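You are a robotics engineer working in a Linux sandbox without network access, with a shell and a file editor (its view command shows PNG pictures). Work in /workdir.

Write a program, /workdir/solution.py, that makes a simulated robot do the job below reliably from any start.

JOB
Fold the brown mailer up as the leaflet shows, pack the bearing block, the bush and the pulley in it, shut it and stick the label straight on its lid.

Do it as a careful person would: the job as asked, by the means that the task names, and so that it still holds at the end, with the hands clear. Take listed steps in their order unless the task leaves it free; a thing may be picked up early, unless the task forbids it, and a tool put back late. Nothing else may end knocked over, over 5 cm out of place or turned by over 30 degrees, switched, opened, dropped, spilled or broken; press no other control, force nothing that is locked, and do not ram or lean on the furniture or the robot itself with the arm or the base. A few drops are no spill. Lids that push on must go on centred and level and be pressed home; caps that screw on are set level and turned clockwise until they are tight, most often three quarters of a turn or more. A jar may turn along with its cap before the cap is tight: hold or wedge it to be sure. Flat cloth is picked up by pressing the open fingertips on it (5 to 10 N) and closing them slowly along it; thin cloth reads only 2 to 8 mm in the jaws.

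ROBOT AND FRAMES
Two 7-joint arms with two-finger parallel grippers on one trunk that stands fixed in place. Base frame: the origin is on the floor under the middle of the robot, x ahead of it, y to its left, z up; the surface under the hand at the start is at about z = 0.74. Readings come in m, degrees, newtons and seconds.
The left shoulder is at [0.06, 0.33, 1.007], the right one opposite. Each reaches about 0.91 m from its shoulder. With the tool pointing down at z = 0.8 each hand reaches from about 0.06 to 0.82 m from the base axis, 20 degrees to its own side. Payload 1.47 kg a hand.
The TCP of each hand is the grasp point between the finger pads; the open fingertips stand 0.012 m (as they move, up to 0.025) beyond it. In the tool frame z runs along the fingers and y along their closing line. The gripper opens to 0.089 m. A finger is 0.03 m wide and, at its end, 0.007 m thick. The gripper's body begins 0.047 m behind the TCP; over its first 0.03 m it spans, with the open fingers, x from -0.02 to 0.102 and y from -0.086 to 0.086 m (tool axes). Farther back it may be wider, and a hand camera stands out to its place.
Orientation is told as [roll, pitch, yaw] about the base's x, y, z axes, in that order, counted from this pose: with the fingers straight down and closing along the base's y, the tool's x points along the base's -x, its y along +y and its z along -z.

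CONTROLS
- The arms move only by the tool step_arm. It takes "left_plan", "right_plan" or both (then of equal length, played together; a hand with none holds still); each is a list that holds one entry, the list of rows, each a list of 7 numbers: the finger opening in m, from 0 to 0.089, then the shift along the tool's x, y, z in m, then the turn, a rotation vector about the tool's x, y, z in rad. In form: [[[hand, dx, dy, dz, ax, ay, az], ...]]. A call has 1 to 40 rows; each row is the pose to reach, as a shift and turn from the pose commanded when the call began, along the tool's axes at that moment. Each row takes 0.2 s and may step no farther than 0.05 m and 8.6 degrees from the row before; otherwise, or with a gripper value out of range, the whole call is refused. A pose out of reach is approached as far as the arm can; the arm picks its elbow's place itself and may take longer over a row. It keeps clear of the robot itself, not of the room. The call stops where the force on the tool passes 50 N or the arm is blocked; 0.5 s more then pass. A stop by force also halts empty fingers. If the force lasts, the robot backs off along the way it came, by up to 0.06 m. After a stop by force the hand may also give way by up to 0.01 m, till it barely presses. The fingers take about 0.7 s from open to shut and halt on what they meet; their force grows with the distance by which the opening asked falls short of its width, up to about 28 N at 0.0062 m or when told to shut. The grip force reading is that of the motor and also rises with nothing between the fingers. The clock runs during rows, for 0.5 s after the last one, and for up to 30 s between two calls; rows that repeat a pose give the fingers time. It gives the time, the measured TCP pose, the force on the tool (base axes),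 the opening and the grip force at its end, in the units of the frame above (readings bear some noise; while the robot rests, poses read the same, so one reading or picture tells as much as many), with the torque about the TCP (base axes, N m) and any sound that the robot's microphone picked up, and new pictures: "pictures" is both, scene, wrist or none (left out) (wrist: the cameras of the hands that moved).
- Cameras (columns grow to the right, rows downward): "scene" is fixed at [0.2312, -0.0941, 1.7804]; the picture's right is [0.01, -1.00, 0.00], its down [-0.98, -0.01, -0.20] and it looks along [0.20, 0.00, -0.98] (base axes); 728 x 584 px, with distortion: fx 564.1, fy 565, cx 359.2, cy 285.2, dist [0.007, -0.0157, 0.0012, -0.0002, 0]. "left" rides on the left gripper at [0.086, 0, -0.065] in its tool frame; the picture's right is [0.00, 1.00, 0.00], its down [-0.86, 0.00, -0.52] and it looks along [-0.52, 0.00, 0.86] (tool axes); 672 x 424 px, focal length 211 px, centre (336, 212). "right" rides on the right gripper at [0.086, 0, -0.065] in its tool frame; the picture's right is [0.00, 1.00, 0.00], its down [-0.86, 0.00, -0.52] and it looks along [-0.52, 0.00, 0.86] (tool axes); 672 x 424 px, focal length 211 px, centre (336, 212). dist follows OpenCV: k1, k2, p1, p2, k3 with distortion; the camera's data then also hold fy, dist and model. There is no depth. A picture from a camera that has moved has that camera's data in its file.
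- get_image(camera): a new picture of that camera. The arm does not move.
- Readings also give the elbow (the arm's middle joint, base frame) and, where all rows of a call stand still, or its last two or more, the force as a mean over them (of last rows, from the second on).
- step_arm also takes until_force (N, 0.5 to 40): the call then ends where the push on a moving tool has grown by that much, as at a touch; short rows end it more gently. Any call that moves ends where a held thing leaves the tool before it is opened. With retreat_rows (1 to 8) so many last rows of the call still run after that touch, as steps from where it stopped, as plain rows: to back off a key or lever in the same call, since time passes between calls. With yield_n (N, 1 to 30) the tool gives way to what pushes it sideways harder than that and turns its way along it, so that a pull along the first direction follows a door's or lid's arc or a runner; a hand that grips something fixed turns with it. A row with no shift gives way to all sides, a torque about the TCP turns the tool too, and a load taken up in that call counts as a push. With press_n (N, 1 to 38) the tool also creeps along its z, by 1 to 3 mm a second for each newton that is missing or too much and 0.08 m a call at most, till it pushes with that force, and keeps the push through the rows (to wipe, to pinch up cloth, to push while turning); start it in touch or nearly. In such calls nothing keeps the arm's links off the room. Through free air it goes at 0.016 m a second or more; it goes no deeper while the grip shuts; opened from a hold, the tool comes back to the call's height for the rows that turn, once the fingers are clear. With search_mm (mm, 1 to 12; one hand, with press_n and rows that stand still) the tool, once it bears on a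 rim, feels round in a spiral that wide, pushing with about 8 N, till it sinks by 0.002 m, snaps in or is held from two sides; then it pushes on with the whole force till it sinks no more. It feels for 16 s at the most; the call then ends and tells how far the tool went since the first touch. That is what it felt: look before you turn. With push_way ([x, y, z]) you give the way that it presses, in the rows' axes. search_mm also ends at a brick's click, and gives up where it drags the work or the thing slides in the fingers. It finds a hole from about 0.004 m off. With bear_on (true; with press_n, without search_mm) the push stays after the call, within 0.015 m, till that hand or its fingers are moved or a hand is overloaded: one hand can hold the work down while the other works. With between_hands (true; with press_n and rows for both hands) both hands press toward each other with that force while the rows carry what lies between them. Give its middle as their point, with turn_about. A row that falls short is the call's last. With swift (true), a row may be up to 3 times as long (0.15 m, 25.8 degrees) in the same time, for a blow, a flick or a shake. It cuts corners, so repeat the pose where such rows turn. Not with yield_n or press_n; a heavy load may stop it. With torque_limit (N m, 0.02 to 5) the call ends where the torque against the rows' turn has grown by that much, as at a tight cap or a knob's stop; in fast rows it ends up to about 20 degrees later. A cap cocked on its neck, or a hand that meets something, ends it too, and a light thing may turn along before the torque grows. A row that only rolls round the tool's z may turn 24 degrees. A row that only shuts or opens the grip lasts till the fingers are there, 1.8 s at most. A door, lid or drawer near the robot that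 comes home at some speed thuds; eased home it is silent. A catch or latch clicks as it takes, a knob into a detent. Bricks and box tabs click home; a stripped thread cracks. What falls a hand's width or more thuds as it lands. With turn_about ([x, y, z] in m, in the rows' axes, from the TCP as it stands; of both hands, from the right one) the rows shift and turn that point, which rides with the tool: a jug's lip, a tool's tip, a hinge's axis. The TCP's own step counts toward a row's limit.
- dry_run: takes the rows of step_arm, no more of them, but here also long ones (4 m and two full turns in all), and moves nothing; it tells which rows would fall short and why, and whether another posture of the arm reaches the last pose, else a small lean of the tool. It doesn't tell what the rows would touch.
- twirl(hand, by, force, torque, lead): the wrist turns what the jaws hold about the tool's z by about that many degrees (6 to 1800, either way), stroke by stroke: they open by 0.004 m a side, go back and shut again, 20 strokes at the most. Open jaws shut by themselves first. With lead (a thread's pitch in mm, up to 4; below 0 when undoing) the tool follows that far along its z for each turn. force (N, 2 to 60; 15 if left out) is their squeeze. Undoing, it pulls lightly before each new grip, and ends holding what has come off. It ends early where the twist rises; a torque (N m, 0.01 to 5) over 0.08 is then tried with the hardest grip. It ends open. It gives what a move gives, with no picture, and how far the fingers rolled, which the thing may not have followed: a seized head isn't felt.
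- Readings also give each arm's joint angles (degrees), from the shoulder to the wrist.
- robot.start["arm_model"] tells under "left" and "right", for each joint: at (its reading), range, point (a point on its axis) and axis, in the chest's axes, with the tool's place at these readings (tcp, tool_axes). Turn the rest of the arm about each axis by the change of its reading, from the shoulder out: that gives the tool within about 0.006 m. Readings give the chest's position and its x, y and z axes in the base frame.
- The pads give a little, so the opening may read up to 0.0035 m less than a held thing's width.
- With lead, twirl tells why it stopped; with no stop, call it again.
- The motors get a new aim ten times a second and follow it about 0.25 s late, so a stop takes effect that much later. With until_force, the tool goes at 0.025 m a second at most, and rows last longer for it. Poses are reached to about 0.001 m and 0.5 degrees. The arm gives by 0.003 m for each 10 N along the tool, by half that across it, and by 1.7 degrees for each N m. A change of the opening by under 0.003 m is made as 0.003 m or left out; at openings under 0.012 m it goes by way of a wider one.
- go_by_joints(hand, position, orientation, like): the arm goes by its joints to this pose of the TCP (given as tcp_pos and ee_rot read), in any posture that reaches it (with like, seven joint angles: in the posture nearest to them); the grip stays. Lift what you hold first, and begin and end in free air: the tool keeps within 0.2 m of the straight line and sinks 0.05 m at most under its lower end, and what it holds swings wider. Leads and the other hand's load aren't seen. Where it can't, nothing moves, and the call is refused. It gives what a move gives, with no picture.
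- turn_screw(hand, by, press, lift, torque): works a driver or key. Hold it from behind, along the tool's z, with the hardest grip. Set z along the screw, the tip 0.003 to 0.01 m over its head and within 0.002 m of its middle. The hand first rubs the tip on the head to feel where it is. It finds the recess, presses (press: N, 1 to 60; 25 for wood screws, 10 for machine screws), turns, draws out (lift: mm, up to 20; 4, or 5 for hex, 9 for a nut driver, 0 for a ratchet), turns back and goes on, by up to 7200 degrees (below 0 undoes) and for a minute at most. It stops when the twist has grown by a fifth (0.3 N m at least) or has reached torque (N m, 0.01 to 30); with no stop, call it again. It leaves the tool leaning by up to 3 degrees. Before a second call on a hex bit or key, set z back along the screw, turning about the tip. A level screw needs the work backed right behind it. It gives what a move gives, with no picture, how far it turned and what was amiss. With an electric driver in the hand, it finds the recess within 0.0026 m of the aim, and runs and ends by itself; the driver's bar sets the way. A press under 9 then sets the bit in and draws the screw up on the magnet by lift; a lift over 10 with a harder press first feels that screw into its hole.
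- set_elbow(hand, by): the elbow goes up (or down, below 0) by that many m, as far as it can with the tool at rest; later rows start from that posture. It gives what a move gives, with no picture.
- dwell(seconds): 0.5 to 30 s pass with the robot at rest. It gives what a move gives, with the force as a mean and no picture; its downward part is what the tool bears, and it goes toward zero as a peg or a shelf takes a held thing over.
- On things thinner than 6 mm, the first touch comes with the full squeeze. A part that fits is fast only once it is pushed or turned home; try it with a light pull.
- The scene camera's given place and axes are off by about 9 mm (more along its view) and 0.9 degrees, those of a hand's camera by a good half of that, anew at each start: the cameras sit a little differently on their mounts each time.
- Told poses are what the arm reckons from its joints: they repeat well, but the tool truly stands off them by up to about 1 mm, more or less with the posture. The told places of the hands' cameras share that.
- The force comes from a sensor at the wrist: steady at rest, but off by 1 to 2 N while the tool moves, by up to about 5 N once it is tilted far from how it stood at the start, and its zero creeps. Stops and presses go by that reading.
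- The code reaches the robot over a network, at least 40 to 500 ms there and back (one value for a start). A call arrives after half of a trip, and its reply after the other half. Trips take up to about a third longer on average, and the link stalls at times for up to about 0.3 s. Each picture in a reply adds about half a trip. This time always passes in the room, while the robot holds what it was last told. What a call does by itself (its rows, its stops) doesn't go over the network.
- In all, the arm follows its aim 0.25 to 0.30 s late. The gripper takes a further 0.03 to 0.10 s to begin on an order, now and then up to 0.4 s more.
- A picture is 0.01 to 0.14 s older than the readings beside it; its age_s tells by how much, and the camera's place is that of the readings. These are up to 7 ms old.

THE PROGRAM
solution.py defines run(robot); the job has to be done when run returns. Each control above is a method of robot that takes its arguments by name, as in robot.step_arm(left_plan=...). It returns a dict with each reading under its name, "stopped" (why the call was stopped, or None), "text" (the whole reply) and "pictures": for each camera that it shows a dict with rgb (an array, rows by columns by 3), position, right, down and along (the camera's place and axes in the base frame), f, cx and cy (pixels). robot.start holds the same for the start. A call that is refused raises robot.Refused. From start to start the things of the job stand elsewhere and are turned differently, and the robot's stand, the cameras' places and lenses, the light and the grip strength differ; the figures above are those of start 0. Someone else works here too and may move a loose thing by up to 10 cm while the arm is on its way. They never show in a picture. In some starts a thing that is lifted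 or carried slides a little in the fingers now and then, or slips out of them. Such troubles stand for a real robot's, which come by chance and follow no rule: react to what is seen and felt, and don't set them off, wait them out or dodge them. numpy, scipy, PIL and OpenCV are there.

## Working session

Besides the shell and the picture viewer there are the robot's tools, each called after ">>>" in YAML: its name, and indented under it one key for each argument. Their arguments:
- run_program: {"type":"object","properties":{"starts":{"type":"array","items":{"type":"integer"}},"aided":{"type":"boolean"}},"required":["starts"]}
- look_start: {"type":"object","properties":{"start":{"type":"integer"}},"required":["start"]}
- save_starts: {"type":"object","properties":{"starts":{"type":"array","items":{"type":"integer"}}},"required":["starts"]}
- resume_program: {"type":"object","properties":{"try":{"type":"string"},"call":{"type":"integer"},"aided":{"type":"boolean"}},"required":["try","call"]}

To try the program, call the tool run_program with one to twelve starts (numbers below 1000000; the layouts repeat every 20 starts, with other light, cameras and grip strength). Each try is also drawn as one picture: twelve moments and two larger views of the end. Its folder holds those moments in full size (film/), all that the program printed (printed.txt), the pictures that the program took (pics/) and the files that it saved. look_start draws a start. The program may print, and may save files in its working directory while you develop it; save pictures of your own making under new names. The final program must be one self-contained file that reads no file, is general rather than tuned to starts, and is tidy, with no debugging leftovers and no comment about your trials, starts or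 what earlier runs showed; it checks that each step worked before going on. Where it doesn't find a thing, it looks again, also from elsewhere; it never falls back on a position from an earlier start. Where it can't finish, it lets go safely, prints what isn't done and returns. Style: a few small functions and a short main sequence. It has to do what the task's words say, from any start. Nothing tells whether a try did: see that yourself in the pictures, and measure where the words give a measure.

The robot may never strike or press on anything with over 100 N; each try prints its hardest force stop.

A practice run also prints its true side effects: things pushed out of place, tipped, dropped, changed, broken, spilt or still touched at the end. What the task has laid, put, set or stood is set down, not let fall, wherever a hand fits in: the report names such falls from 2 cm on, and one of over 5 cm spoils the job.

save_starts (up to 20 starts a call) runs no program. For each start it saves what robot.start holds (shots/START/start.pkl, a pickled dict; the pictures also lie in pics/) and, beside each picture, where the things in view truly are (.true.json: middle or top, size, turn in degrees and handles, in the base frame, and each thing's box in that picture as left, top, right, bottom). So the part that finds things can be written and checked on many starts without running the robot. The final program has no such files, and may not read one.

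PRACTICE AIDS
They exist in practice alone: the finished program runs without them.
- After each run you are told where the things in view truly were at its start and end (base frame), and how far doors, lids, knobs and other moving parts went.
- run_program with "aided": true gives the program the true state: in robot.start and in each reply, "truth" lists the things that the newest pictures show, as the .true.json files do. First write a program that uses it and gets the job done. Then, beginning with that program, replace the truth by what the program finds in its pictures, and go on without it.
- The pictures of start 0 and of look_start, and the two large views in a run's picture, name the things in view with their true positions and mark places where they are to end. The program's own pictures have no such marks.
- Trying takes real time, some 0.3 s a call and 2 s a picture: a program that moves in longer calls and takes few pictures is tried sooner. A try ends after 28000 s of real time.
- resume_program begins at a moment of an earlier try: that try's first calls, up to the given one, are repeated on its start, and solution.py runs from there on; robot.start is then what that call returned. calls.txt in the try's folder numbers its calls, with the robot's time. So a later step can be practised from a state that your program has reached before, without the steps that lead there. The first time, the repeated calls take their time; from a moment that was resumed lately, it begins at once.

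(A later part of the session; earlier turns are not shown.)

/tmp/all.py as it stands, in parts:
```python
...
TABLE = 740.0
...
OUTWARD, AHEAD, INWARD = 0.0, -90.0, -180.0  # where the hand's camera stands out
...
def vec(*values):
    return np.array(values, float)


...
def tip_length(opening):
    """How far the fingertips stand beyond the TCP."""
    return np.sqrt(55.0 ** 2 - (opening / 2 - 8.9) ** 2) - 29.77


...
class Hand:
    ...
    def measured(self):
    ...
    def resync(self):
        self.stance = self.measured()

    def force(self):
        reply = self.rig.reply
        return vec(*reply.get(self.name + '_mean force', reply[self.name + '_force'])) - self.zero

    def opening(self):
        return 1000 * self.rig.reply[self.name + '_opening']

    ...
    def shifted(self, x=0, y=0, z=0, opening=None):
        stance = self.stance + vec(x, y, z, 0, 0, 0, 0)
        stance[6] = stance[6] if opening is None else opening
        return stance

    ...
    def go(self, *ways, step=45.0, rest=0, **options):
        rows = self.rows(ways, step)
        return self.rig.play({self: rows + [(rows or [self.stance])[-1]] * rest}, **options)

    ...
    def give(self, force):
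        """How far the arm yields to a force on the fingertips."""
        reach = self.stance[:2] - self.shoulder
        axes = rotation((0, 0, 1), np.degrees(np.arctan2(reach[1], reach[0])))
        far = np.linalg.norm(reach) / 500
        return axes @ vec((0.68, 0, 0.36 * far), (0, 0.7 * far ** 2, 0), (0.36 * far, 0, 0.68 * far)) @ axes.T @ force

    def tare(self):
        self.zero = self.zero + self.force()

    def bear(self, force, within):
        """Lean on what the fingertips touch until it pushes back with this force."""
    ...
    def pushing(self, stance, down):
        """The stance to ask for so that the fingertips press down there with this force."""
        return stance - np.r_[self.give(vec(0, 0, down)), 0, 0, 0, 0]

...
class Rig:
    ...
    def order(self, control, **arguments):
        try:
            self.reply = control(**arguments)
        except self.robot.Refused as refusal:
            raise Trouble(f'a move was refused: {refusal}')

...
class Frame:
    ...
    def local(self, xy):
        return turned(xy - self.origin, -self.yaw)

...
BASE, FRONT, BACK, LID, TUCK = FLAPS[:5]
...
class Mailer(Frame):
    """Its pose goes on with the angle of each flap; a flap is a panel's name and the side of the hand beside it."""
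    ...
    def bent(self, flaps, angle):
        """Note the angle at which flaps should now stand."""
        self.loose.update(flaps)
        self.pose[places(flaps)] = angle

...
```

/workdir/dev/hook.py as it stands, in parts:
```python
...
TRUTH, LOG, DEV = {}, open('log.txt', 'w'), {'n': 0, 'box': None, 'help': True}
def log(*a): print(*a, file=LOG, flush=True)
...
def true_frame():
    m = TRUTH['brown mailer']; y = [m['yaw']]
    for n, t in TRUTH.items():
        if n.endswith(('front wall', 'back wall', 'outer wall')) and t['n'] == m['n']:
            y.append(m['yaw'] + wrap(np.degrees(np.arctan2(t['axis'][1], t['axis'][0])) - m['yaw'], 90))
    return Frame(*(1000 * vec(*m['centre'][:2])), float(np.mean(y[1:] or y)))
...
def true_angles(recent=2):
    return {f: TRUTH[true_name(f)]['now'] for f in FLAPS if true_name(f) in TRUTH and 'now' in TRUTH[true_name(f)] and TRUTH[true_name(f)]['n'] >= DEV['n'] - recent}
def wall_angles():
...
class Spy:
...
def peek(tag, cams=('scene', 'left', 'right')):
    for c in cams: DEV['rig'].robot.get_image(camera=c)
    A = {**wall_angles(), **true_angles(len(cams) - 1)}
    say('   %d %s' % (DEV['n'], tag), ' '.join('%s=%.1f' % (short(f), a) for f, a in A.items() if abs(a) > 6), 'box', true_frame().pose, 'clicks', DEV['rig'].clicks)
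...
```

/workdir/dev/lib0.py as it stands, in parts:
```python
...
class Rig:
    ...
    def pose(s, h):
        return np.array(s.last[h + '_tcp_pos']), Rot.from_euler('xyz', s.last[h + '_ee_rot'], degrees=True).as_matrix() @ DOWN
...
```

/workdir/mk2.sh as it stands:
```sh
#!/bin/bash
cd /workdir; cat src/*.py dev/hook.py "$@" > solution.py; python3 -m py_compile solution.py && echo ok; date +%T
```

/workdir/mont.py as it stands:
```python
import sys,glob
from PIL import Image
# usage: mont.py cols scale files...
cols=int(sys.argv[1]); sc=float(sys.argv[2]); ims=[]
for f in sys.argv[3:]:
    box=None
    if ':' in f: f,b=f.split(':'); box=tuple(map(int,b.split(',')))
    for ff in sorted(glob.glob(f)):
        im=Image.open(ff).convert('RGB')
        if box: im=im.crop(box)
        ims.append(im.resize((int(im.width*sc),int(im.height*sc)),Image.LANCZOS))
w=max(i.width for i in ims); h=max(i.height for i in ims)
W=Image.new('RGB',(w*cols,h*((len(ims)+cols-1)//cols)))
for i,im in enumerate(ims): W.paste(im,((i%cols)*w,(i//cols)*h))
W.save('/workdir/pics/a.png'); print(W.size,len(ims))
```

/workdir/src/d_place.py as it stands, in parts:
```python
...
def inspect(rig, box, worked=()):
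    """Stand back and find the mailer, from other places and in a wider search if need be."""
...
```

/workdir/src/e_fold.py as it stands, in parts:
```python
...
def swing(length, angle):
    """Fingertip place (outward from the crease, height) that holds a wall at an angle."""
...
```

>>> resume_program:
  try: "143_start64"
  call: 402
  aided: true

```text
start 64: the program ran to its end; ended at 979 s after 26 calls; force stops 1, the hardest at 56 N; side effects: none; picture: runs/146_start64/film.png
truly, at the start (base frame, m): brown mailer middle [0.404, 0.135, 0.741], turned -104.0 degrees; bearing block middle [0.618, 0.259, 0.748], turned -12.0 degrees; brown mailer inside top [0.407, 0.134, 0.743], turned -104.0 degrees; bush middle [0.514, 0.471, 0.748], turned -173.0 degrees; pulley middle [0.353, 0.366, 0.748], turned 162.0 degrees; label middle [0.559, -0.231, 0.815], turned -73.0 degrees; brown mailer right back ear middle [0.457, -0.001, 0.741], turned to 0.0 degrees (shut 90.0, open 0.0); brown mailer right lid wing middle [0.542, -0.013, 0.741], turned to 0.0 degrees (shut 90.0, open 0.0); brown mailer right outer wall middle [0.373, 0.008, 0.741], turned to -0.0 degrees (shut 90.0, open 0.0); brown mailer back wall middle [0.487, 0.114, 0.741], turned to -0.0 degrees (shut 90.0, open 0.0); brown mailer right wall top middle [0.364, -0.026, 0.741], turned to 0.0 degrees (shut 90.0, open 0.0); brown mailer right inner wall middle [0.356, -0.059, 0.741], turned to 0.0 degrees (shut 90.0, open 0.0); brown mailer lid middle [0.568, 0.094, 0.741], turned to -0.0 degrees (shut 90.0, open 0.0); brown mailer right front ear middle [0.294, 0.039, 0.741], turned to -0.0 degrees (shut 90.0, open 0.0); brown mailer left inner wall middle [0.451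, 0.328, 0.741], turned to 0.0 degrees (shut 90.0, open 0.0); brown mailer left wall top middle [0.443, 0.295, 0.741], turned to 0.0 degrees (shut 90.0, open 0.0)
truly, at the end (base frame, m): brown mailer middle [0.501, 0.174, 0.741], turned 72.0 degrees; bearing block middle [0.516, 0.22, 0.751], turned -18.0 degrees; bush middle [0.478, 0.178, 0.751], turned 170.0 degrees; pulley middle [0.5, 0.124, 0.751], turned 149.0 degrees; brown mailer left wall top middle [0.473, 0.083, 0.805], turned to 84.5 degrees (shut 90.0, open 0.0); brown mailer left outer wall middle [0.472, 0.08, 0.773], turned to 89.6 degrees (shut 90.0, open 0.0); brown mailer left inner wall middle [0.474, 0.086, 0.774], turned to 94.9 degrees (shut 90.0, open 0.0); brown mailer lid middle [0.453, 0.189, 0.857], turned to 1.5 degrees (shut 90.0, open 0.0); brown mailer left lid wing middle [0.45, 0.099, 0.856], turned to 91.7 degrees (shut 90.0, open 0.0); brown mailer right lid wing middle [0.487, 0.294, 0.857], turned to 1.5 degrees (shut 90.0, open 0.0); brown mailer back wall middle [0.45, 0.19, 0.773], turned to 91.2 degrees (shut 90.0, open 0.0); brown mailer tuck flap middle [0.48, 0.18, 0.922], turned to 60.2 degrees (shut 90.0, open 0.0); brown mailer right wall top middle [0.53, 0.264, 0.805], turned to 86.6 degrees (shut 90.0, open 0.0); brown mailer right inner wall middle [0.529, 0.261, 0.774], turned to 92.8 degrees (shut 90.0, open 0.0); brown mailer front wall middle [0.553, 0.157, 0.773], turned to 89.5 degrees (shut 90.0, open 0.0); brown mailer right outer wall middle [0.531, 0.268, 0.773], turned to 89.6 degrees (shut 90.0, open 0.0)
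truly, parts that move: brown mailer right back ear turns from 90 (shut) to 0 (open) degrees: 0 at the start, -17.7 to 163.9 on the way, 89.5 at the end; brown mailer right lid wing turns from 90 (shut) to 0 (open) degrees: 0 at the start, 0 to 8.3 on the way, 1.5 at the end; brown mailer right outer wall turns from 90 (shut) to 0 (open) degrees: -0 at the start, -0.1 to 90.5 on the way, 89.6 at the end; brown mailer back wall turns from 90 (shut) to 0 (open) degrees: -0 at the start, -0 to 144 on the way, 91.2 at the end; brown mailer right wall top turns from 90 (shut) to 0 (open) degrees: 0 at the start, -0.5 to 88.5 on the way, 86.6 at the end; brown mailer right inner wall turns from 90 (shut) to 0 (open) degrees: 0 at the start, 0 to 143.9 on the way, 92.8 at the end; brown mailer lid turns from 90 (shut) to 0 (open) degrees: -0 at the start, -7.3 to 4.2 on the way, 1.5 at the end; brown mailer right front ear turns from 90 (shut) to 0 (open) degrees: -0 at the start, -1.1 to 163.4 on the way, 89.5 at the end
   2 begin fw=90.3 bw=90.0 feR=89.5 beR=89.5 owR=89.6 rR=85.3 rL=86.7 iwR=94.0 wR=92.1 box [467.  176.   91.1] clicks 0
holder [ 0.8  1.1 14.2] [-110.2    2.9] 53.818544401915915 [-179.1    0.2  -41.2   25.5] [30.2, 22.3, 6.0, 122.5, 75.1, 31.6, -31.0] [17.9, -5.2, -20.3, 130.1, -2.2, 55.0, 88.9]
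in [133.  106.3] 107.4 F [-1.4  0.5 -1.1] [-0.2  0.   0. ] op 23.4 gf 0.0 z 62.5 [34.7, 12.1, -69.5, 144.3, 54.2, 87.3, -160.0]    5  fw=90.3 bw=90.0 feR=89.5 beR=89.5 beL=89.5 owR=89.6 rR=85.1 rL=86.7 iwR=94.2 wR=92.0 box [467.  177.   91.1] clicks 0
18.0 [130.6  79.9] 107.3 F [-2.1  0.6 -0.7] [-0.5  0.1  0.1] op 23.4 gf 0.0 z 62.5 [31.7, 17.3, -64.8, 139.8, 58.3, 90.3, -159.9]    8  fw=90.7 bw=89.5 feR=89.5 beR=89.5 beL=89.5 owR=89.6 owL=89.6 rR=85.1 rL=86.7 iwR=94.2 wR=91.9 box [473.  177.   87.7] clicks 0
45.0 [122.3  60.5] 107.4 F [-1.8  0.9 -0.9] [-0.5  0.   0.1] op 23.4 gf 0.1 z 62.5 [31.2, 19.3, -62.1, 137.3, 61.1, 90.8, -158.7]    11  fw=89.7 bw=91.6 feR=89.5 beR=89.5 beL=89.5 owR=89.6 owL=89.6 rR=85.0 rL=86.6 iwR=94.3 wR=91.9 box [481.  176.   83.1] clicks 0
72.0 [107.1  49.3] 107.6 F [-1.8  1.3 -1.2] [-0.4 -0.2 -0.2] op 23.4 gf 0.1 z 62.5 [33.6, 19.8, -61.8, 136.9, 63.6, 90.1, -157.3]    14  fw=89.7 bw=91.7 feR=89.5 beR=89.5 beL=89.5 owR=89.6 rR=84.9 rL=86.6 iwR=94.5 wR=91.8 box [488.  176.   79.6] clicks 0
99.0 [88.4 40.4] 108.3 F [-1.6  1.8 -0.6] [-0.4 -0.9  0. ] op 23.4 gf 0.0 z 62.5 [35.6, 18.8, -60.4, 137.2, 65.7, 88.1, -155.5]    17  fw=90.6 bw=91.8 feR=89.5 beR=89.5 beL=89.5 owR=89.9 rR=84.6 rL=86.6 iwR=94.8 wR=91.7 wL=8.1 box [495.  174.   76.1] clicks 0
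126.0 [69.6 39. ] 107.3 F [-1.4  1.  -1.2] [-0.4 -0.1  0. ] op 23.4 gf 0.1 z 62.6 [37.8, 16.9, -59.8, 138.6, 67.1, 85.5, -154.2]    20  fw=89.2 bw=92.7 feR=89.5 beR=89.5 beL=89.5 owR=89.6 rR=84.5 rL=86.6 iwR=94.9 wR=91.7 box [501.  174.   72.5] clicks 0
153.0 [57.5 44.4] 107.5 F [-1.2  0.5 -0.9] [-0.4 -0.1  0. ] op 23.4 gf 0.1 z 62.4 [39.6, 14.7, -59.6, 140.2, 67.1, 83.5, -153.4]    23  fw=89.2 bw=91.2 t=60.2 feR=89.5 beR=89.5 owR=89.6 rR=84.5 iwR=94.9 wR=91.7 box [501.  174.   72.5] clicks 0
180.0 [52.6 51.6] 108.0 F [-1.1  0.7 -1.1] [-0.4  0.  -0.1] op 23.4 gf 0.0 z 62.5 [40.9, 12.3, -60.1, 142.2, 66.6, 81.4, -153.0]    26  fw=89.2 bw=91.2 t=60.2 feR=89.5 beR=89.5 owR=89.6 rR=84.5 iwR=94.9 wR=91.7 box [501.  174.   72.5] clicks 0
```

```bash
cd /workdir; cat > dev/x211.py <<'E'
def run(robot):
    rig = Rig(Spy(robot)); box = Mailer(470, 160, 90); DEV['box'] = box
    peek('begin', ('left', 'scene')); box.pose[:3] = true_frame().pose
    hand = rig.right; hand.stance[6] = 24; hand.resync(); hand.tare()
    s0 = hand.stance.copy()
    def show(tag):
        m = hand.measured()
        print(tag, true_frame().local(m[:2]), '%.1f' % (m[2] - TABLE), m[3:], 'F', hand.force(), 'op %.1f' % hand.opening(), TRUTH['brown mailer']['centre'], end=' ')
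        peek('', ('left', 'right'))
    show('start')
    def stance(z, force=0): return hand.pushing(s0 + vec(0, 0, z - 76, 0, 0, 0, 0), force)
    print(hand.give(vec(0, 0, 20)))
    hand.go(stance(66), step=5, rest=2); show('66')
    for f in (5, 10, 15, 20):
        hand.go(stance(65.5, f), step=5, rest=2); show(f)
    hand.go(rest=10); show('later')
E
./mk2.sh dev/x211.py
```

```text
ok
23:16:40
```

>>> resume_program:
  try: "143_start64"
  call: 400
  aided: true

```text
start 64: the program ran to its end; ended at 968 s after 22 calls; force stops 1, the hardest at 56 N; side effects: ship box left side is still touched; ship box left roll is still touched; picture: runs/147_start64/film.png
truly, at the start (base frame, m): brown mailer middle [0.404, 0.135, 0.741], turned -104.0 degrees; bearing block middle [0.618, 0.259, 0.748], turned -12.0 degrees; brown mailer inside top [0.407, 0.134, 0.743], turned -104.0 degrees; bush middle [0.514, 0.471, 0.748], turned -173.0 degrees; pulley middle [0.353, 0.366, 0.748], turned 162.0 degrees; label middle [0.559, -0.231, 0.815], turned -73.0 degrees; brown mailer right back ear middle [0.457, -0.001, 0.741], turned to 0.0 degrees (shut 90.0, open 0.0); brown mailer right lid wing middle [0.542, -0.013, 0.741], turned to 0.0 degrees (shut 90.0, open 0.0); brown mailer right outer wall middle [0.373, 0.008, 0.741], turned to -0.0 degrees (shut 90.0, open 0.0); brown mailer back wall middle [0.487, 0.114, 0.741], turned to -0.0 degrees (shut 90.0, open 0.0); brown mailer right wall top middle [0.364, -0.026, 0.741], turned to 0.0 degrees (shut 90.0, open 0.0); brown mailer right inner wall middle [0.356, -0.059, 0.741], turned to 0.0 degrees (shut 90.0, open 0.0); brown mailer lid middle [0.568, 0.094, 0.741], turned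 to -0.0 degrees (shut 90.0, open 0.0); brown mailer right front ear middle [0.294, 0.039, 0.741], turned to -0.0 degrees (shut 90.0, open 0.0); brown mailer left inner wall middle [0.451, 0.328, 0.741], turned to 0.0 degrees (shut 90.0, open 0.0); brown mailer left wall top middle [0.443, 0.295, 0.741], turned to 0.0 degrees (shut 90.0, open 0.0)
truly, at the end (base frame, m): brown mailer middle [0.467, 0.176, 0.741], turned 91.0 degrees; bearing block middle [0.467, 0.226, 0.751], turned 0.0 degrees; brown mailer inside top [0.463, 0.175, 0.743], turned 91.0 degrees; bush middle [0.443, 0.174, 0.751], turned -171.0 degrees; pulley middle [0.48, 0.13, 0.751], turned 168.0 degrees; label middle [0.559, -0.231, 0.815], turned -73.0 degrees; brown mailer left wall top middle [0.468, 0.08, 0.805], turned to 85.3 degrees (shut 90.0, open 0.0); brown mailer left outer wall middle [0.468, 0.077, 0.773], turned to 89.5 degrees (shut 90.0, open 0.0); brown mailer left inner wall middle [0.468, 0.084, 0.774], turned to 94.0 degrees (shut 90.0, open 0.0); brown mailer left back ear middle [0.438, 0.08, 0.772], turned to 89.5 degrees (shut 90.0, open 0.0); brown mailer left front ear middle [0.499, 0.081, 0.772], turned to 89.5 degrees (shut 90.0, open 0.0); brown mailer left lid wing middle [0.436, 0.089, 0.858], turned to 92.1 degrees (shut 90.0, open 0.0); brown mailer right lid wing middle [0.41, 0.285, 0.857], turned to 0.3 degrees (shut 90.0, open 0.0); brown mailer back wall middle [0.413, 0.175, 0.773], turned to 90.0 degrees (shut 90.0, open 0.0); brown mailer right wall top middle [0.465, 0.271, 0.805], turned to 86.6 degrees (shut 90.0, open 0.0); brown mailer lid middle [0.412, 0.175, 0.857], turned to -1.0 degrees (shut 90.0, open 0.0)
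truly, parts that move: brown mailer right back ear turns from 90 (shut) to 0 (open) degrees: 0 at the start, -17.7 to 163.9 on the way, 89.5 at the end; brown mailer right lid wing turns from 90 (shut) to 0 (open) degrees: 0 at the start, 0 to 0.5 on the way, 0.3 at the end; brown mailer right outer wall turns from 90 (shut) to 0 (open) degrees: -0 at the start, -0.1 to 90.5 on the way, 89.6 at the end; brown mailer back wall turns from 90 (shut) to 0 (open) degrees: -0 at the start, -0 to 144 on the way, 90 at the end; brown mailer right wall top turns from 90 (shut) to 0 (open) degrees: 0 at the start, -0.5 to 88.5 on the way, 86.6 at the end; brown mailer right inner wall turns from 90 (shut) to 0 (open) degrees: 0 at the start, 0 to 143.9 on the way, 92.7 at the end; brown mailer lid turns from 90 (shut) to 0 (open) degrees: -0 at the start, -7.3 to 2.7 on the way, -1 at the end; brown mailer right front ear turns from 90 (shut) to 0 (open) degrees: -0 at the start, -1.1 to 163.4 on the way, 89.5 at the end
   2 begin fw=90.3 bw=90.0 feR=89.5 beR=89.5 owR=89.6 rR=85.3 rL=86.7 iwR=94.0 wR=92.1 box [467.  176.   91.1] clicks 0
start [-107.4    1.7] 68.8 [-179.3    0.5  -40.    24. ] F [0. 0. 0.] op 23.4 [0.467, 0.176, 0.741]    4  fw=90.3 bw=90.0 feR=89.5 beR=89.5 owR=89.6 rR=85.3 rL=86.7 iwR=94.0 wR=92.1 box [467.  176.   91.1] clicks 0
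[ 5.9  5.7 15.5]
66 [-107.9    2.1] 59.0 [-179.3    0.5  -39.9   24. ] F [ 0.2  0.1 -0. ] op 23.4 [0.467, 0.176, 0.741]    7  fw=89.5 bw=90.0 feR=89.5 beR=89.5 owR=89.6 rR=85.3 iwR=94.0 wR=92.1 box [467.  176.   91.1] clicks 0
5 [-108.8    3.1] 55.8 [-179.3    0.5  -40.1   24. ] F [0.4 0.2 2.7] op 24.1 [0.467, 0.176, 0.741]    10  fw=90.3 bw=90.0 feR=89.5 beR=89.5 owR=89.6 rR=85.3 rL=86.7 iwR=94.0 wR=92.1 box [467.  176.   91.1] clicks 0
10 [-108.9    2.6] 55.4 [-179.2    0.3  -40.5   24. ] F [0.4 0.5 7.1] op 24.8 [0.467, 0.176, 0.741]    13  fw=90.3 bw=90.0 feR=89.5 beR=89.5 owR=89.6 rR=85.3 rL=86.7 iwR=94.0 wR=92.1 box [467.  176.   91.1] clicks 0
15 [-110.    3.] 54.3 [-179.3    0.3  -40.8   24. ] F [ 1.   0.6 10.1] op 25.2 [0.467, 0.176, 0.741]    16  fw=90.3 bw=90.0 feR=89.5 beR=89.5 owR=89.6 rR=85.3 rL=86.7 iwR=94.0 wR=92.1 box [467.  176.   91.1] clicks 0
20 [-110.3    3.2] 53.7 [-179.1    0.2  -41.2   24. ] F [ 1.   1.3 14.7] op 25.9 [0.467, 0.176, 0.741]    19  fw=90.3 bw=90.0 feR=89.5 beR=89.5 owR=89.5 rR=85.3 rL=86.7 iwR=94.0 wR=92.1 box [467.  176.   91.1] clicks 0
later [-110.3    3.3] 53.7 [-179.2    0.3  -41.2   24. ] F [ 0.9  1.3 14.8] op 25.9 [0.467, 0.176, 0.741]    22  fw=90.3 bw=90.0 feR=89.5 beR=89.5 owR=89.5 rR=85.3 rL=86.6 iwR=94.0 wR=92.1 box [467.  176.   91.1] clicks 0
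```

```bash
cd /workdir; cat > dev/x212.py <<'E'
def run(robot):
    rig = Rig(Spy(robot)); box = Mailer(470, 160, 90); DEV['box'] = box
    peek('begin', ('left',)); box.pose[:3] = true_frame().pose
    A = {**wall_angles(), **true_angles()}
    box.bent([BACK], A.get(BACK, 83)); box.bent([FRONT], A[FRONT])
    h = rig.right
    def show(tag):
        print(tag, 'F', hand.force(), h.force(), 'op %.1f gf %.1f z %.1f' % (h.opening(), rig.reply['right_gripper_force'], 1000 * rig.reply['right_tcp_pos'][2] - TABLE), rig.reply['right_torque'], end=' ')
        peek('', ('right',))
    hand, way, start = rig.left, -1, max(A[FRONT] - 10, 14)
    show('held')
    def grip(op):
        rig.order(rig.robot.step_arm, right_plan=[[[op / 1000, 0, 0, 0, 0, 0, 0]] * 3]); h.stance[6] = op
    grip(62); show('squeezed')
    def stance(angle, out=0.0, up=0.0):
        reach, z = swing(63, angle)
        return box.stance(hand, -60, way * (54 + reach + out), z + up, OUTWARD, (12, 0))
    hand.go(box.stance(hand, 210, way * (54 + swing(63, start)[0]), 150, OUTWARD), stance(start, 15, 70), stance(start, 15, 12), (stance(start, 8), 10), step=30)
    show('in')
    for a in (31, 49, 58, 67, 80, 95, 110, 126, 140):
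        hand.go(stance(a), step=30); show(a)
    hand.go((stance(153), 5)); show(153)
    rig.order(rig.robot.dwell, seconds=20); show('dwelt')
E
./mk2.sh dev/x212.py
```

```text
ok
23:37:10
```

>>> resume_program:
  try: "143_start69"
  call: 114
  aided: true

```text
start 69: the program ran to its end; ended at 304 s after 28 calls; force stops 0; side effects: ship box left inner is still touched; picture: runs/148_start69/film.png
truly, at the start (base frame, m): brown mailer middle [0.481, -0.018, 0.741], turned 7.0 degrees; bearing block middle [0.335, 0.265, 0.748], turned -49.0 degrees; brown mailer inside top [0.48, -0.014, 0.743], turned 7.0 degrees; bush middle [0.349, 0.419, 0.748], turned -90.0 degrees; pulley middle [0.576, 0.288, 0.748], turned -41.0 degrees; label middle [0.31, -0.226, 0.815], turned -118.0 degrees; brown mailer front wall middle [0.491, -0.102, 0.741], turned to 0.0 degrees (shut 90.0, open 0.0); brown mailer left front ear middle [0.373, -0.115, 0.741], turned to -0.0 degrees (shut 90.0, open 0.0); brown mailer left outer wall middle [0.352, -0.033, 0.741], turned to -0.0 degrees (shut 90.0, open 0.0); label feeder middle [0.354, -0.25, 0.777], turned -118.0 degrees; brown mailer left wall top middle [0.317, -0.037, 0.741], turned to 0.0 degrees (shut 90.0, open 0.0); brown mailer tuck flap middle [0.451, 0.23, 0.741], turned to -0.0 degrees (shut 90.0, open 0.0); brown mailer right front ear middle [0.609, -0.087, 0.741], turned to -0.0 degrees (shut 90.0, open 0.0); brown mailer back wall middle [0.47, 0.067, 0.741], turned to -0.0 degrees (shut 90.0, open 0.0); brown mailer left back ear middle [0.353, 0.052, 0.741], turned to 0.0 degrees (shut 90.0, open 0.0); brown mailer right outer wall middle [0.61, -0.002, 0.741], turned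 to -0.0 degrees (shut 90.0, open 0.0)
truly, at the end (base frame, m): brown mailer middle [0.398, 0.146, 0.742], turned 108.0 degrees; brown mailer inside top [0.394, 0.145, 0.743], turned 108.0 degrees; bush middle [0.409, 0.51, 0.748], turned -60.0 degrees; pulley middle [0.584, 0.509, 0.748], turned -43.0 degrees; label middle [0.31, -0.226, 0.815], turned -118.0 degrees; brown mailer left inner wall middle [0.461, -0.043, 0.741], turned to 0.2 degrees (shut 90.0, open 0.0); brown mailer left wall top middle [0.45, -0.01, 0.741], turned to -0.2 degrees (shut 90.0, open 0.0); brown mailer left outer wall middle [0.439, 0.023, 0.742], turned to 0.0 degrees (shut 90.0, open 0.0); brown mailer left front ear middle [0.511, 0.059, 0.758], turned to -0.0 degrees (shut 90.0, open 0.0); brown mailer front wall middle [0.474, 0.172, 0.758], turned to 32.5 degrees (shut 90.0, open 0.0); brown mailer left back ear middle [0.376, 0.014, 0.771], turned to -9.5 degrees (shut 90.0, open 0.0); brown mailer back wall middle [0.342, 0.128, 0.773], turned to 81.5 degrees (shut 90.0, open 0.0); brown mailer left lid wing middle [0.367, 0.02, 0.856], turned to 1.4 degrees (shut 90.0, open 0.0); brown mailer lid middle [0.331, 0.124, 0.856], turned to 0.7 degrees (shut 90.0, open 0.0); brown mailer right front ear middle [0.436, 0.284, 0.758], turned to 0.0 degrees (shut 90.0, open 0.0); brown mailer right outer wall middle [0.357, 0.27, 0.742], turned to 0.1 degrees (shut 90.0, open 0.0)
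truly, parts that move: brown mailer front wall turns from 90 (shut) to 0 (open) degrees: 0 at the start, 0 to 60.8 on the way, 32.5 at the end; brown mailer left front ear turns from 90 (shut) to 0 (open) degrees: -0 at the start, -0 to -0 on the way, -0 at the end; brown mailer left outer wall turns from 90 (shut) to 0 (open) degrees: -0 at the start, -3.3 to 2.4 on the way, 0 at the end; brown mailer left wall top turns from 90 (shut) to 0 (open) degrees: 0 at the start, -0.4 to 2.5 on the way, -0.2 at the end; brown mailer tuck flap turns from 90 (shut) to 0 (open) degrees: -0 at the start, -0 to -0 on the way, -0 at the end; brown mailer right front ear turns from 90 (shut) to 0 (open) degrees: -0 at the start, -0 to -0 on the way, 0 at the end; brown mailer back wall turns from 90 (shut) to 0 (open) degrees: -0 at the start, -0 to 85.8 on the way, 81.5 at the end; brown mailer left back ear turns from 90 (shut) to 0 (open) degrees: 0 at the start, -9.6 to 0 on the way, -9.5 at the end
   1 begin fw=31.9 bw=86.1 beR=-9.6 beL=-9.6 box [458. 160.  94.] clicks 0
held F [ 0.4 -0.1 -0.2] [ 2.2  0.7 26.1] op 70.5 gf 13.2 z 19.3 [-0.26, -0.37, 0.04]    2  fw=31.9 bw=86.1 beR=-9.6 beL=-9.6 box [458. 160.  94.] clicks 0
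squeezed F [ 0.3  0.1 -0.2] [ 3.   0.7 26.1] op 65.5 gf 12.5 z 20.2 [-0.24, -0.45, 0.1]    4  fw=31.9 bw=86.1 beR=-9.6 beL=-9.6 box [458. 160.  94.] clicks 0
in F [ 0.4 -0.2  0. ] [ 4.4  1.  25.4] op 65.5 gf 12.8 z 20.0 [-0.19, -0.45, 0.06]    6  fw=32.1 bw=85.8 beR=-9.6 box [458. 160.  94.] clicks 0
31 F [ 0.4  0.  -0.1] [ 3.9  1.3 25.7] op 65.5 gf 12.5 z 20.0 [-0.22, -0.46, 0.06]    8  fw=32.1 bw=85.8 beR=-9.6 box [458. 160.  94.] clicks 0
49 F [ 2.   0.7 -1.1] [ 4.2  1.3 25.2] op 65.5 gf 12.6 z 19.9 [-0.23, -0.47, 0.09]    10  fw=47.9 bw=85.8 beR=-9.6 box [458. 160.  94.] clicks 0
58 F [ 2.5  0.6 -0.9] [ 4.   1.2 24.7] op 65.5 gf 11.7 z 19.8 [-0.24, -0.43, 0.12]    12  fw=56.3 bw=85.8 beR=-9.6 box [457. 160.  94.] clicks 0
67 F [ 2.3  0.1 -1.4] [ 2.8  1.4 22. ] op 66.0 gf 11.4 z 17.7 [-0.19, -0.35, 0.05]    14  fw=60.3 bw=85.6 beR=-9.6 box [450.  159.   95.7] clicks 0
80 F [ 2.8  1.5 -0.2] [-1.4  1.3  8.9] op 65.5 gf 3.4 z 6.5 [-0.1, -0.08, 0.01]    16  fw=58.2 bw=83.8 beR=-9.5 box [428. 155. 101.] clicks 0
95 F [ 2.7  2.1 -0.4] [-1.4  0.7  8.1] op 65.3 gf 2.7 z 5.7 [-0.1, -0.06, 0.02]    18  fw=60.0 bw=82.4 beR=-9.5 box [411.  150.  105.2] clicks 0
110 F [0.2 0.3 0. ] [-0.7  0.7  7.2] op 65.3 gf 1.7 z 5.4 [-0.07, -0.06, -0.01]    20  fw=32.5 bw=81.5 beR=-9.5 box [398.  146.  108.6] clicks 0
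126 F [ 0.4  0.  -0.5] [-0.8  0.7  7.5] op 65.3 gf 1.8 z 5.3 [-0.08, -0.06, -0.01]    22  fw=32.5 bw=81.5 beR=-9.5 box [398.  146.  108.6] clicks 0
140 F [-0.3  0.2 -0.7] [-0.8  0.6  7.4] op 65.3 gf 1.8 z 5.3 [-0.07, -0.09, -0.02]    24  fw=32.5 bw=81.5 beR=-9.5 box [398.  146.  108.6] clicks 0
153 F [ 0.1 -0.3 -0.2] [-0.9  0.5  7.5] op 65.3 gf 2.0 z 5.3 [-0.07, -0.07, -0.01]    26  fw=32.5 bw=81.5 beR=-9.5 box [398.  146.  108.6] clicks 0
dwelt F [ 0.2 -0.1 -0.1] [-0.8  0.7  7.3] op 65.3 gf 2.1 z 5.3 [-0.09, -0.09, -0.02]    28  fw=32.5 bw=81.5 beR=-9.5 box [398.  146.  108.6] clicks 0
```

```bash
cd /workdir; python3 - <<'E'
import glob,re,numpy as np
for f in sorted(glob.glob('runs/1[0-3][0-9]_start*/log.txt')):
    L=open(f).read().split('=====')
    out=[]
    prev=None
    for sec in L:
        name=sec.split('\n')[0].strip()
        at=re.findall(r'LOOK inspect.*? at \[([^\]]*)\]',sec)
        if not at: continue
        p=np.array(at[-1].split(),float)
        if prev is not None and not name.startswith(('slide',)): 
            d=p-prev; d[2]=(d[2]+180)%360-180
            out.append('%s:%.0f/%.0f'%(name.split()[-3][:2]+name.split()[-2][:2] if len(name.split())>3 else name[:4],np.hypot(*d[:2]),d[2]))
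        prev=p
    if len(out)>8: print(f.split('/')[1],' '.join(out))
E
```

```text
115_start25 thcr:1/0 bawa:2/-0 frwa:3/1 eain:0/0 eain:2/-1 siwa:19/-6 siwa:1/0 bebl:0/0 thbu:0/0 thpu:0/0 thtu:1/0 thwi:0/0 thwi:0/0 thli:1/0 thli:1/0 laon:0/0
115_start26 thcr:1/1 bawa:2/-0 frwa:2/0 eain:1/-0 eain:0/0 siwa:1/1 siwa:1/-1 bebl:0/0 thbu:0/0 thpu:0/0 thtu:0/0 thwi:1/0 thwi:1/0 thli:6/1
115_start27 thcr:9/1 bawa:7/-1 frwa:3/0 eain:0/0 eain:1/0 siwa:14/-4 siwa:3/-1 bebl:0/0 thbu:0/0 thpu:0/0 thtu:1/0 thwi:1/1 thwi:1/0 thli:1/0 thli:1/0 laon:0/0
115_start30 thcr:10/2 bawa:8/-1 frwa:4/1 eain:0/0 eain:0/0 siwa:1/0 siwa:4/0 bebl:0/0 thbu:0/0 thpu:0/0 thtu:1/0 thwi:1/0 thwi:1/-1 thli:1/0 thli:1/0 laon:0/0
122_start21 thcr:7/2 bawa:4/-4 frwa:2/0 eain:0/0 eain:5/-1 siwa:1/1 siwa:2/-1 bebl:0/0 thbu:0/0 thpu:0/0 thtu:1/0 thwi:1/1 thwi:0/-1 thli:0/0 thli:0/0 laon:0/0
122_start22 thcr:7/1 bawa:3/4 frwa:3/1 eain:1/0 eain:1/-0 siwa:1/1 siwa:2/-1 bebl:0/0 thbu:0/0 thpu:0/0 thtu:1/0 thwi:1/0 thwi:1/-0 thli:0/0 thli:0/0 laon:0/-0
122_start29 thcr:5/1 bawa:2/4 frwa:3/1 eain:1/0 eain:1/0 siwa:0/-0 siwa:2/0 bebl:0/0 thbu:0/0 thpu:0/0 thtu:2/-0 thwi:1/0 thwi:2/-0 thli:1/0 thli:0/0 laon:0/0
122_start31 thcr:0/0 bawa:0/0 frwa:2/1 eain:1/0 eain:0/0 siwa:2/-0 siwa:1/0 bebl:0/0 thbu:0/0 thpu:0/0 thtu:1/-1 thwi:1/1 thwi:1/-1 thli:0/0 thli:0/0 laon:0/0
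122_start33 thcr:0/1 bawa:1/0 frwa:3/1 eain:1/0 eain:1/0 siwa:0/0 siwa:2/-0 bebl:0/0 thbu:0/0 thpu:0/0 thtu:1/0 thwi:0/0 thwi:1/0 thli:2/-0 thli:0/0 laon:0/0
123_start24 thcr:0/0 bawa:0/1 frwa:4/1 eain:1/0 eain:1/0 siwa:0/1 siwa:3/0 bebl:0/0 thbu:0/0 thpu:0/0 thtu:0/-1 thwi:1/1 thwi:1/0 thli:1/0 thli:0/0 laon:0/0
123_start28 thcr:6/1 bawa:3/-3 frwa:3/1 eain:1/0 eain:3/-1 siwa:1/1 siwa:1/-1 bebl:0/0 thbu:0/0 thpu:0/0 thtu:1/0 thwi:0/0 thwi:0/0 thli:0/0 thli:0/0 laon:0/0
123_start32 thcr:8/2 bawa:4/-4 frwa:3/1 eain:0/0 eain:6/-1 siwa:1/0 siwa:1/0 bebl:0/0 thbu:0/0 thpu:0/0 thtu:0/0 thwi:1/0 thwi:0/0 thli:1/0 thli:1/0 laon:0/0
123_start34 thcr:9/3 bawa:0/0 frwa:2/1 eain:1/0 eain:2/0 siwa:1/0 siwa:0/0 bebl:0/0 thbu:0/0 thpu:0/0 thtu:0/0 thwi:1/0 thwi:0/0 thli:1/0 thli:0/0 laon:0/0
123_start35 thcr:5/1 bawa:4/4 frwa:3/1 eain:1/0 eain:1/0 siwa:0/-0 siwa:2/-1 bebl:0/0 thbu:0/0 thpu:0/0 thtu:1/1 thwi:0/0 thwi:1/-1 thli:1/0 thli:0/0 laon:0/0
123_start38 thcr:5/1 bawa:4/3 frwa:3/1 eain:0/0 eain:2/-1 siwa:1/1 siwa:2/-1 bebl:0/0 thbu:0/0 thpu:0/0 thtu:1/0 thwi:0/1 thwi:1/-1 thli:1/0 thli:0/0 laon:0/0
123_start39 thcr:6/1 bawa:10/-5 frwa:3/1 eain:1/-1 eain:0/0 siwa:1/1 siwa:2/0 bebl:0/0 thbu:0/0 thpu:0/0 thtu:1/0 thwi:1/0 thwi:1/0 thli:0/0 thli:0/0 laon:0/0
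131_start57 thcr:1/1 bawa:1/0 frwa:3/1 eain:0/0 eain:0/0 siwa:0/-0 siwa:2/0 bebl:0/0 thbu:0/0 thpu:0/0 thtu:1/0 thwi:2/2
```

```bash
cd /workdir; P=runs/148_start69/pics; ls $P | grep png | tr '\n' ' '; F=$(ls $P/*_right.png | tail -14); set -- $F; python3 mont.py 3 1.2 $1:130,170,550,424 $2:130,170,550,424 $6:130,170,550,424 $7:130,170,550,424 $8:130,170,550,424 $9:130,170,550,424
```

```text
144_left.png 145_left.png 146_right.png 148_right.png 150_right.png 152_right.png 154_right.png 156_right.png 159_right.png 161_right.png 163_right.png 165_right.png 167_right.png 169_right.png 171_right.png 174_right.png (1512, 608) 6
```

View /workdir/pics/a.png

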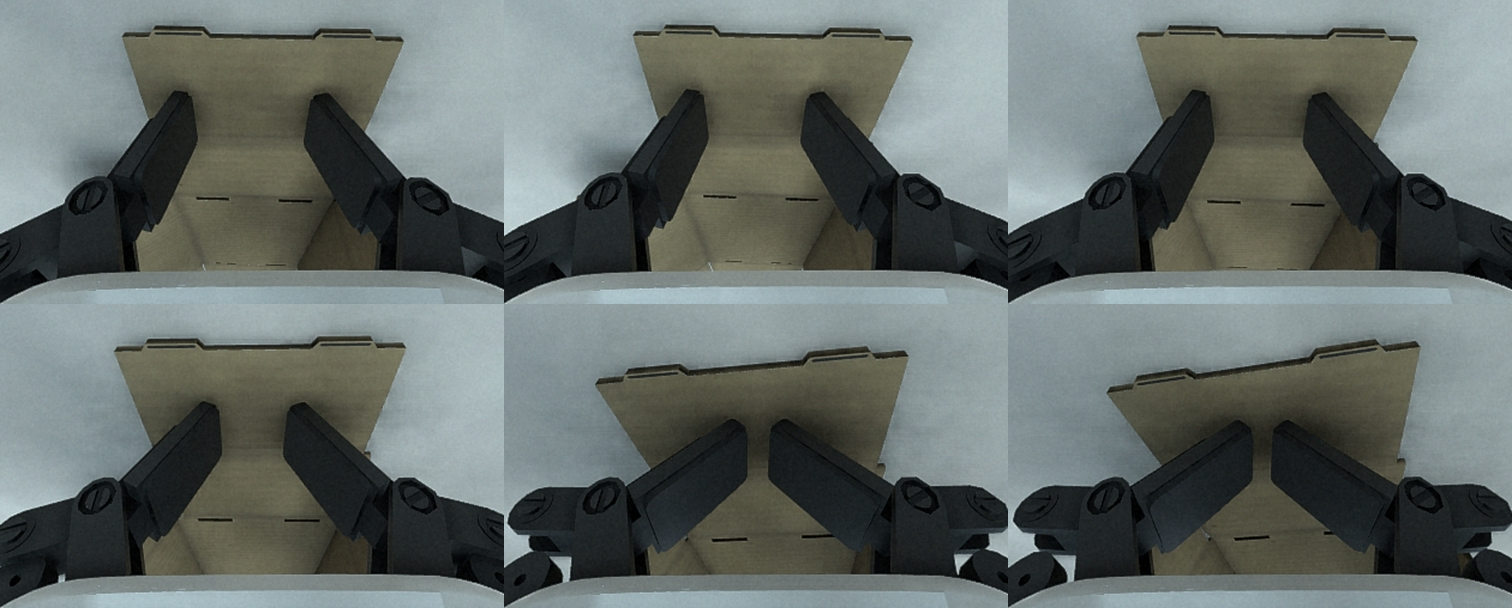

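```bash
cd /workdir; cat > dev/x213.py <<'E'
def run(robot):
    rig = Rig(Spy(robot)); box = Mailer(470, 160, 90); DEV['box'] = box
    peek('begin', ('left',)); box.pose[:3] = true_frame().pose
    h, o = rig.right, rig.left
    h.stance[6] = 66
    rig.order(rig.robot.step_arm, right_plan=[[[0.066, 0, 0, -0.01 * k, 0, 0, 0] for k in (1, 2, 3, 4)]]); h.resync()
    o.go(box.stance(o, 200, 0, 60, OUTWARD, (8, 0), 0), box.stance(o, 200, 0, 10, OUTWARD, (8, 0), 0), rest=2); o.tare()
    o.go(box.stance(o, 200, 0, 2.5, OUTWARD, (8, 0), 0), step=6); o.bear(vec(0, 0, 25), 4)
    def tq(): return rig.reply['right_torque'][2]
    def st():
        m = h.measured()
        return 'F%.0f op%.1f z%.1f' % (h.force()[2], h.opening(), 1000 * rig.reply['right_tcp_pos'][2] - TABLE - tip_length(h.opening()))
    for opening, force, lean in ((66, 10, 8), (66, 16, 8), (66, 22, 8), (76, 14, 8), (50, 16, 8), (50, 22, 8), (50, 28, 8), (36, 28, 8), (0, 28, 0), (66, 16, 0)):
        h.go(box.stance(h, 190, 0, 25, OUTWARD, (lean, 0), opening), box.stance(h, 190, 0, 10, OUTWARD, (lean, 0), opening), rest=2); h.tare(); t0 = tq()
        h.go(box.stance(h, 190, 0, 2.5, OUTWARD, (lean, 0), opening), step=6)
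        try: h.bear(vec(0, 0, force), 2)
        except Trouble as t: print(t)
        line = '%d %d %d: %s tq %.2f |' % (opening, force, lean, st(), tq() - t0)
        s0 = h.stance.copy()
        for turn in (1, 2, 4, 7):
            h.go(s0 + vec(0, 0, 0, turn, 0, 0, 0), rest=2)
            line += ' %.2f' % (tq() - t0)
        print(line, st())
        h.go(h.shifted(z=30), step=10)
    peek('end', ('left',))
E
./mk2.sh dev/x213.py
```

```text
ok
23:40:15
```

>>> resume_program:
  try: "143_start69"
  call: 114
  aided: true

```text
start 69: the program ran to its end; ended at 420 s after 102 calls; force stops 0; side effects: ship box right inner is still touched; picture: runs/149_start69/film.png
truly, at the start (base frame, m): brown mailer middle [0.481, -0.018, 0.741], turned 7.0 degrees; bearing block middle [0.335, 0.265, 0.748], turned -49.0 degrees; brown mailer inside top [0.48, -0.014, 0.743], turned 7.0 degrees; bush middle [0.349, 0.419, 0.748], turned -90.0 degrees; pulley middle [0.576, 0.288, 0.748], turned -41.0 degrees; label middle [0.31, -0.226, 0.815], turned -118.0 degrees; brown mailer front wall middle [0.491, -0.102, 0.741], turned to 0.0 degrees (shut 90.0, open 0.0); brown mailer left front ear middle [0.373, -0.115, 0.741], turned to -0.0 degrees (shut 90.0, open 0.0); brown mailer left outer wall middle [0.352, -0.033, 0.741], turned to -0.0 degrees (shut 90.0, open 0.0); label feeder middle [0.354, -0.25, 0.777], turned -118.0 degrees; brown mailer left wall top middle [0.317, -0.037, 0.741], turned to 0.0 degrees (shut 90.0, open 0.0); brown mailer tuck flap middle [0.451, 0.23, 0.741], turned to -0.0 degrees (shut 90.0, open 0.0); brown mailer right front ear middle [0.609, -0.087, 0.741], turned to -0.0 degrees (shut 90.0,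 open 0.0); brown mailer back wall middle [0.47, 0.067, 0.741], turned to -0.0 degrees (shut 90.0, open 0.0); brown mailer left back ear middle [0.353, 0.052, 0.741], turned to 0.0 degrees (shut 90.0, open 0.0); brown mailer right outer wall middle [0.61, -0.002, 0.741], turned to -0.0 degrees (shut 90.0, open 0.0)
truly, at the end (base frame, m): brown mailer middle [0.455, 0.157, 0.742], turned 93.0 degrees; brown mailer inside top [0.451, 0.157, 0.743], turned 93.0 degrees; bush middle [0.409, 0.51, 0.748], turned -60.0 degrees; pulley middle [0.584, 0.509, 0.748], turned -43.0 degrees; brown mailer right inner wall middle [0.446, 0.356, 0.741], turned to 0.1 degrees (shut 90.0, open 0.0); brown mailer left inner wall middle [0.465, -0.042, 0.742], turned to 0.4 degrees (shut 90.0, open 0.0); brown mailer left wall top middle [0.463, -0.008, 0.742], turned to -0.4 degrees (shut 90.0, open 0.0); brown mailer right wall top middle [0.447, 0.321, 0.741], turned to -0.1 degrees (shut 90.0, open 0.0); brown mailer left outer wall middle [0.461, 0.027, 0.742], turned to 0.0 degrees (shut 90.0, open 0.0); brown mailer right outer wall middle [0.449, 0.287, 0.741], turned to -0.0 degrees (shut 90.0, open 0.0); brown mailer left back ear middle [0.4, 0.036, 0.771], turned to -9.4 degrees (shut 90.0, open 0.0); brown mailer right back ear middle [0.389, 0.272, 0.771], turned to -9.4 degrees (shut 90.0, open 0.0); brown mailer left front ear middle [0.54, 0.042, 0.757], turned to 0.0 degrees (shut 90.0, open 0.0); brown mailer right front ear middle [0.529, 0.279, 0.757], turned to -0.0 degrees (shut 90.0, open 0.0); brown mailer back wall middle [0.398, 0.154, 0.773], turned to 84.2 degrees (shut 90.0, open 0.0); brown mailer front wall middle [0.536, 0.161, 0.758], turned to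 32.0 degrees (shut 90.0, open 0.0)
truly, parts that move: brown mailer front wall turns from 90 (shut) to 0 (open) degrees: 0 at the start, 0 to 32 on the way, 32 at the end; brown mailer left front ear turns from 90 (shut) to 0 (open) degrees: -0 at the start, -0 to -0 on the way, 0 at the end; brown mailer left outer wall turns from 90 (shut) to 0 (open) degrees: -0 at the start, -0 to -0 on the way, 0 at the end; brown mailer left wall top turns from 90 (shut) to 0 (open) degrees: 0 at the start, -0.5 to 0 on the way, -0.4 at the end; brown mailer tuck flap turns from 90 (shut) to 0 (open) degrees: -0 at the start, -0 to -0 on the way, -0 at the end; brown mailer right front ear turns from 90 (shut) to 0 (open) degrees: -0 at the start, -0 to -0 on the way, -0 at the end; brown mailer back wall turns from 90 (shut) to 0 (open) degrees: -0 at the start, -0 to 84.2 on the way, 84.2 at the end; brown mailer left back ear turns from 90 (shut) to 0 (open) degrees: 0 at the start, -9.6 to 0 on the way, -9.4 at the end
   1 begin fw=31.9 bw=86.1 beR=-9.6 beL=-9.6 box [458. 160.  94.] clicks 0
66 10 8: F9 op66.0 z4.5 tq -0.02 | -0.14 -0.14 -0.19 -0.17 F10 op66.3 z4.5
66 16 8: F15 op66.8 z4.1 tq -0.08 | -0.24 -0.27 -0.29 -0.27 F15 op67.1 z3.8
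66 22 8: F22 op68.4 z3.9 tq -0.06 | -0.36 -0.34 -0.35 -0.27 F22 op68.9 z3.1
76 14 8: F13 op77.2 z4.5 tq 0.02 | -0.16 -0.28 -0.28 -0.29 F14 op77.2 z4.3
50 16 8: F15 op51.2 z4.1 tq -0.06 | -0.19 -0.23 -0.22 -0.24 F16 op51.5 z4.0
50 22 8: F23 op51.5 z4.0 tq -0.02 | -0.22 -0.25 -0.30 -0.28 F22 op51.5 z3.5
50 28 8: F28 op52.5 z3.8 tq -0.06 | -0.36 -0.33 -0.27 -0.22 F27 op52.8 z2.8
36 28 8: F27 op37.7 z3.1 tq -0.06 | -0.23 -0.18 -0.22 -0.17 F27 op38.0 z2.2
0 28 0: F28 op0.0 z2.3 tq -0.03 | -0.16 -0.18 -0.15 -0.19 F29 op0.0 z2.4
66 16 0: F15 op67.1 z1.8 tq -0.03 | -0.16 -0.23 -0.27 -0.25 F15 op67.6 z1.2
   102 end fw=30.8 bw=85.4 beR=-9.4 beL=-9.4 box [455.  157.   92.9] clicks 0
```

```bash
cd /workdir; python3 - <<'E'
s=open('dev/x213.py').read()
s=s.replace("((66, 10, 8), (66, 16, 8), (66, 22, 8), (76, 14, 8), (50, 16, 8), (50, 22, 8), (50, 28, 8), (36, 28, 8), (0, 28, 0), (66, 16, 0))","((80, 14, 8), (80, 17, 8), (80, 20, 8), (80, 23, 8), (84, 17, 8))")
s=s.replace("(1, 2, 4, 7)","(2, 5, -2, 2)")
s+='''    o.go(o.shifted(z=100)); box.pose[:3] = true_frame().pose
    A = {**wall_angles(), **true_angles()}
    box.bent([BACK], 85); box.bent([FRONT], 32)
    h.go(box.stance(h, 187, 0, 25, OUTWARD, (8, 0), 80), box.stance(h, 187, 0, 10, OUTWARD, (8, 0), 80), rest=2); h.tare(); t0 = tq()
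    h.go(box.stance(h, 187, 0, 2.5, OUTWARD, (8, 0), 80), step=6); h.bear(vec(0, 0, 17), 2)
    hand, way, start = rig.left, -1, 22
    def show(tag):
        print(tag, 'F', hand.force(), h.force(), st(), rig.reply['right_torque'], end=' ')
        peek('', ('right',))
    def stance(angle, out=0.0, up=0.0):
        reach, z = swing(63, angle)
        return box.stance(hand, -60, way * (54 + reach + out), z + up, OUTWARD, (12, 0))
    hand.go(box.stance(hand, 210, way * (54 + swing(63, start)[0]), 150, OUTWARD), stance(start, 15, 70), stance(start, 15, 12), (stance(start, 8), 10), step=30)
    show('in')
    for a in (31, 49, 58, 67, 80, 95, 110, 126, 140):
        hand.go(stance(a), step=30); show(a)
    hand.go((stance(153), 5)); show(153)
    rig.order(rig.robot.dwell, seconds=20); show('dwelt')
'''
open('dev/x214.py','w').write(s)
E
./mk2.sh dev/x214.py
```

```text
ok
23:44:46
```

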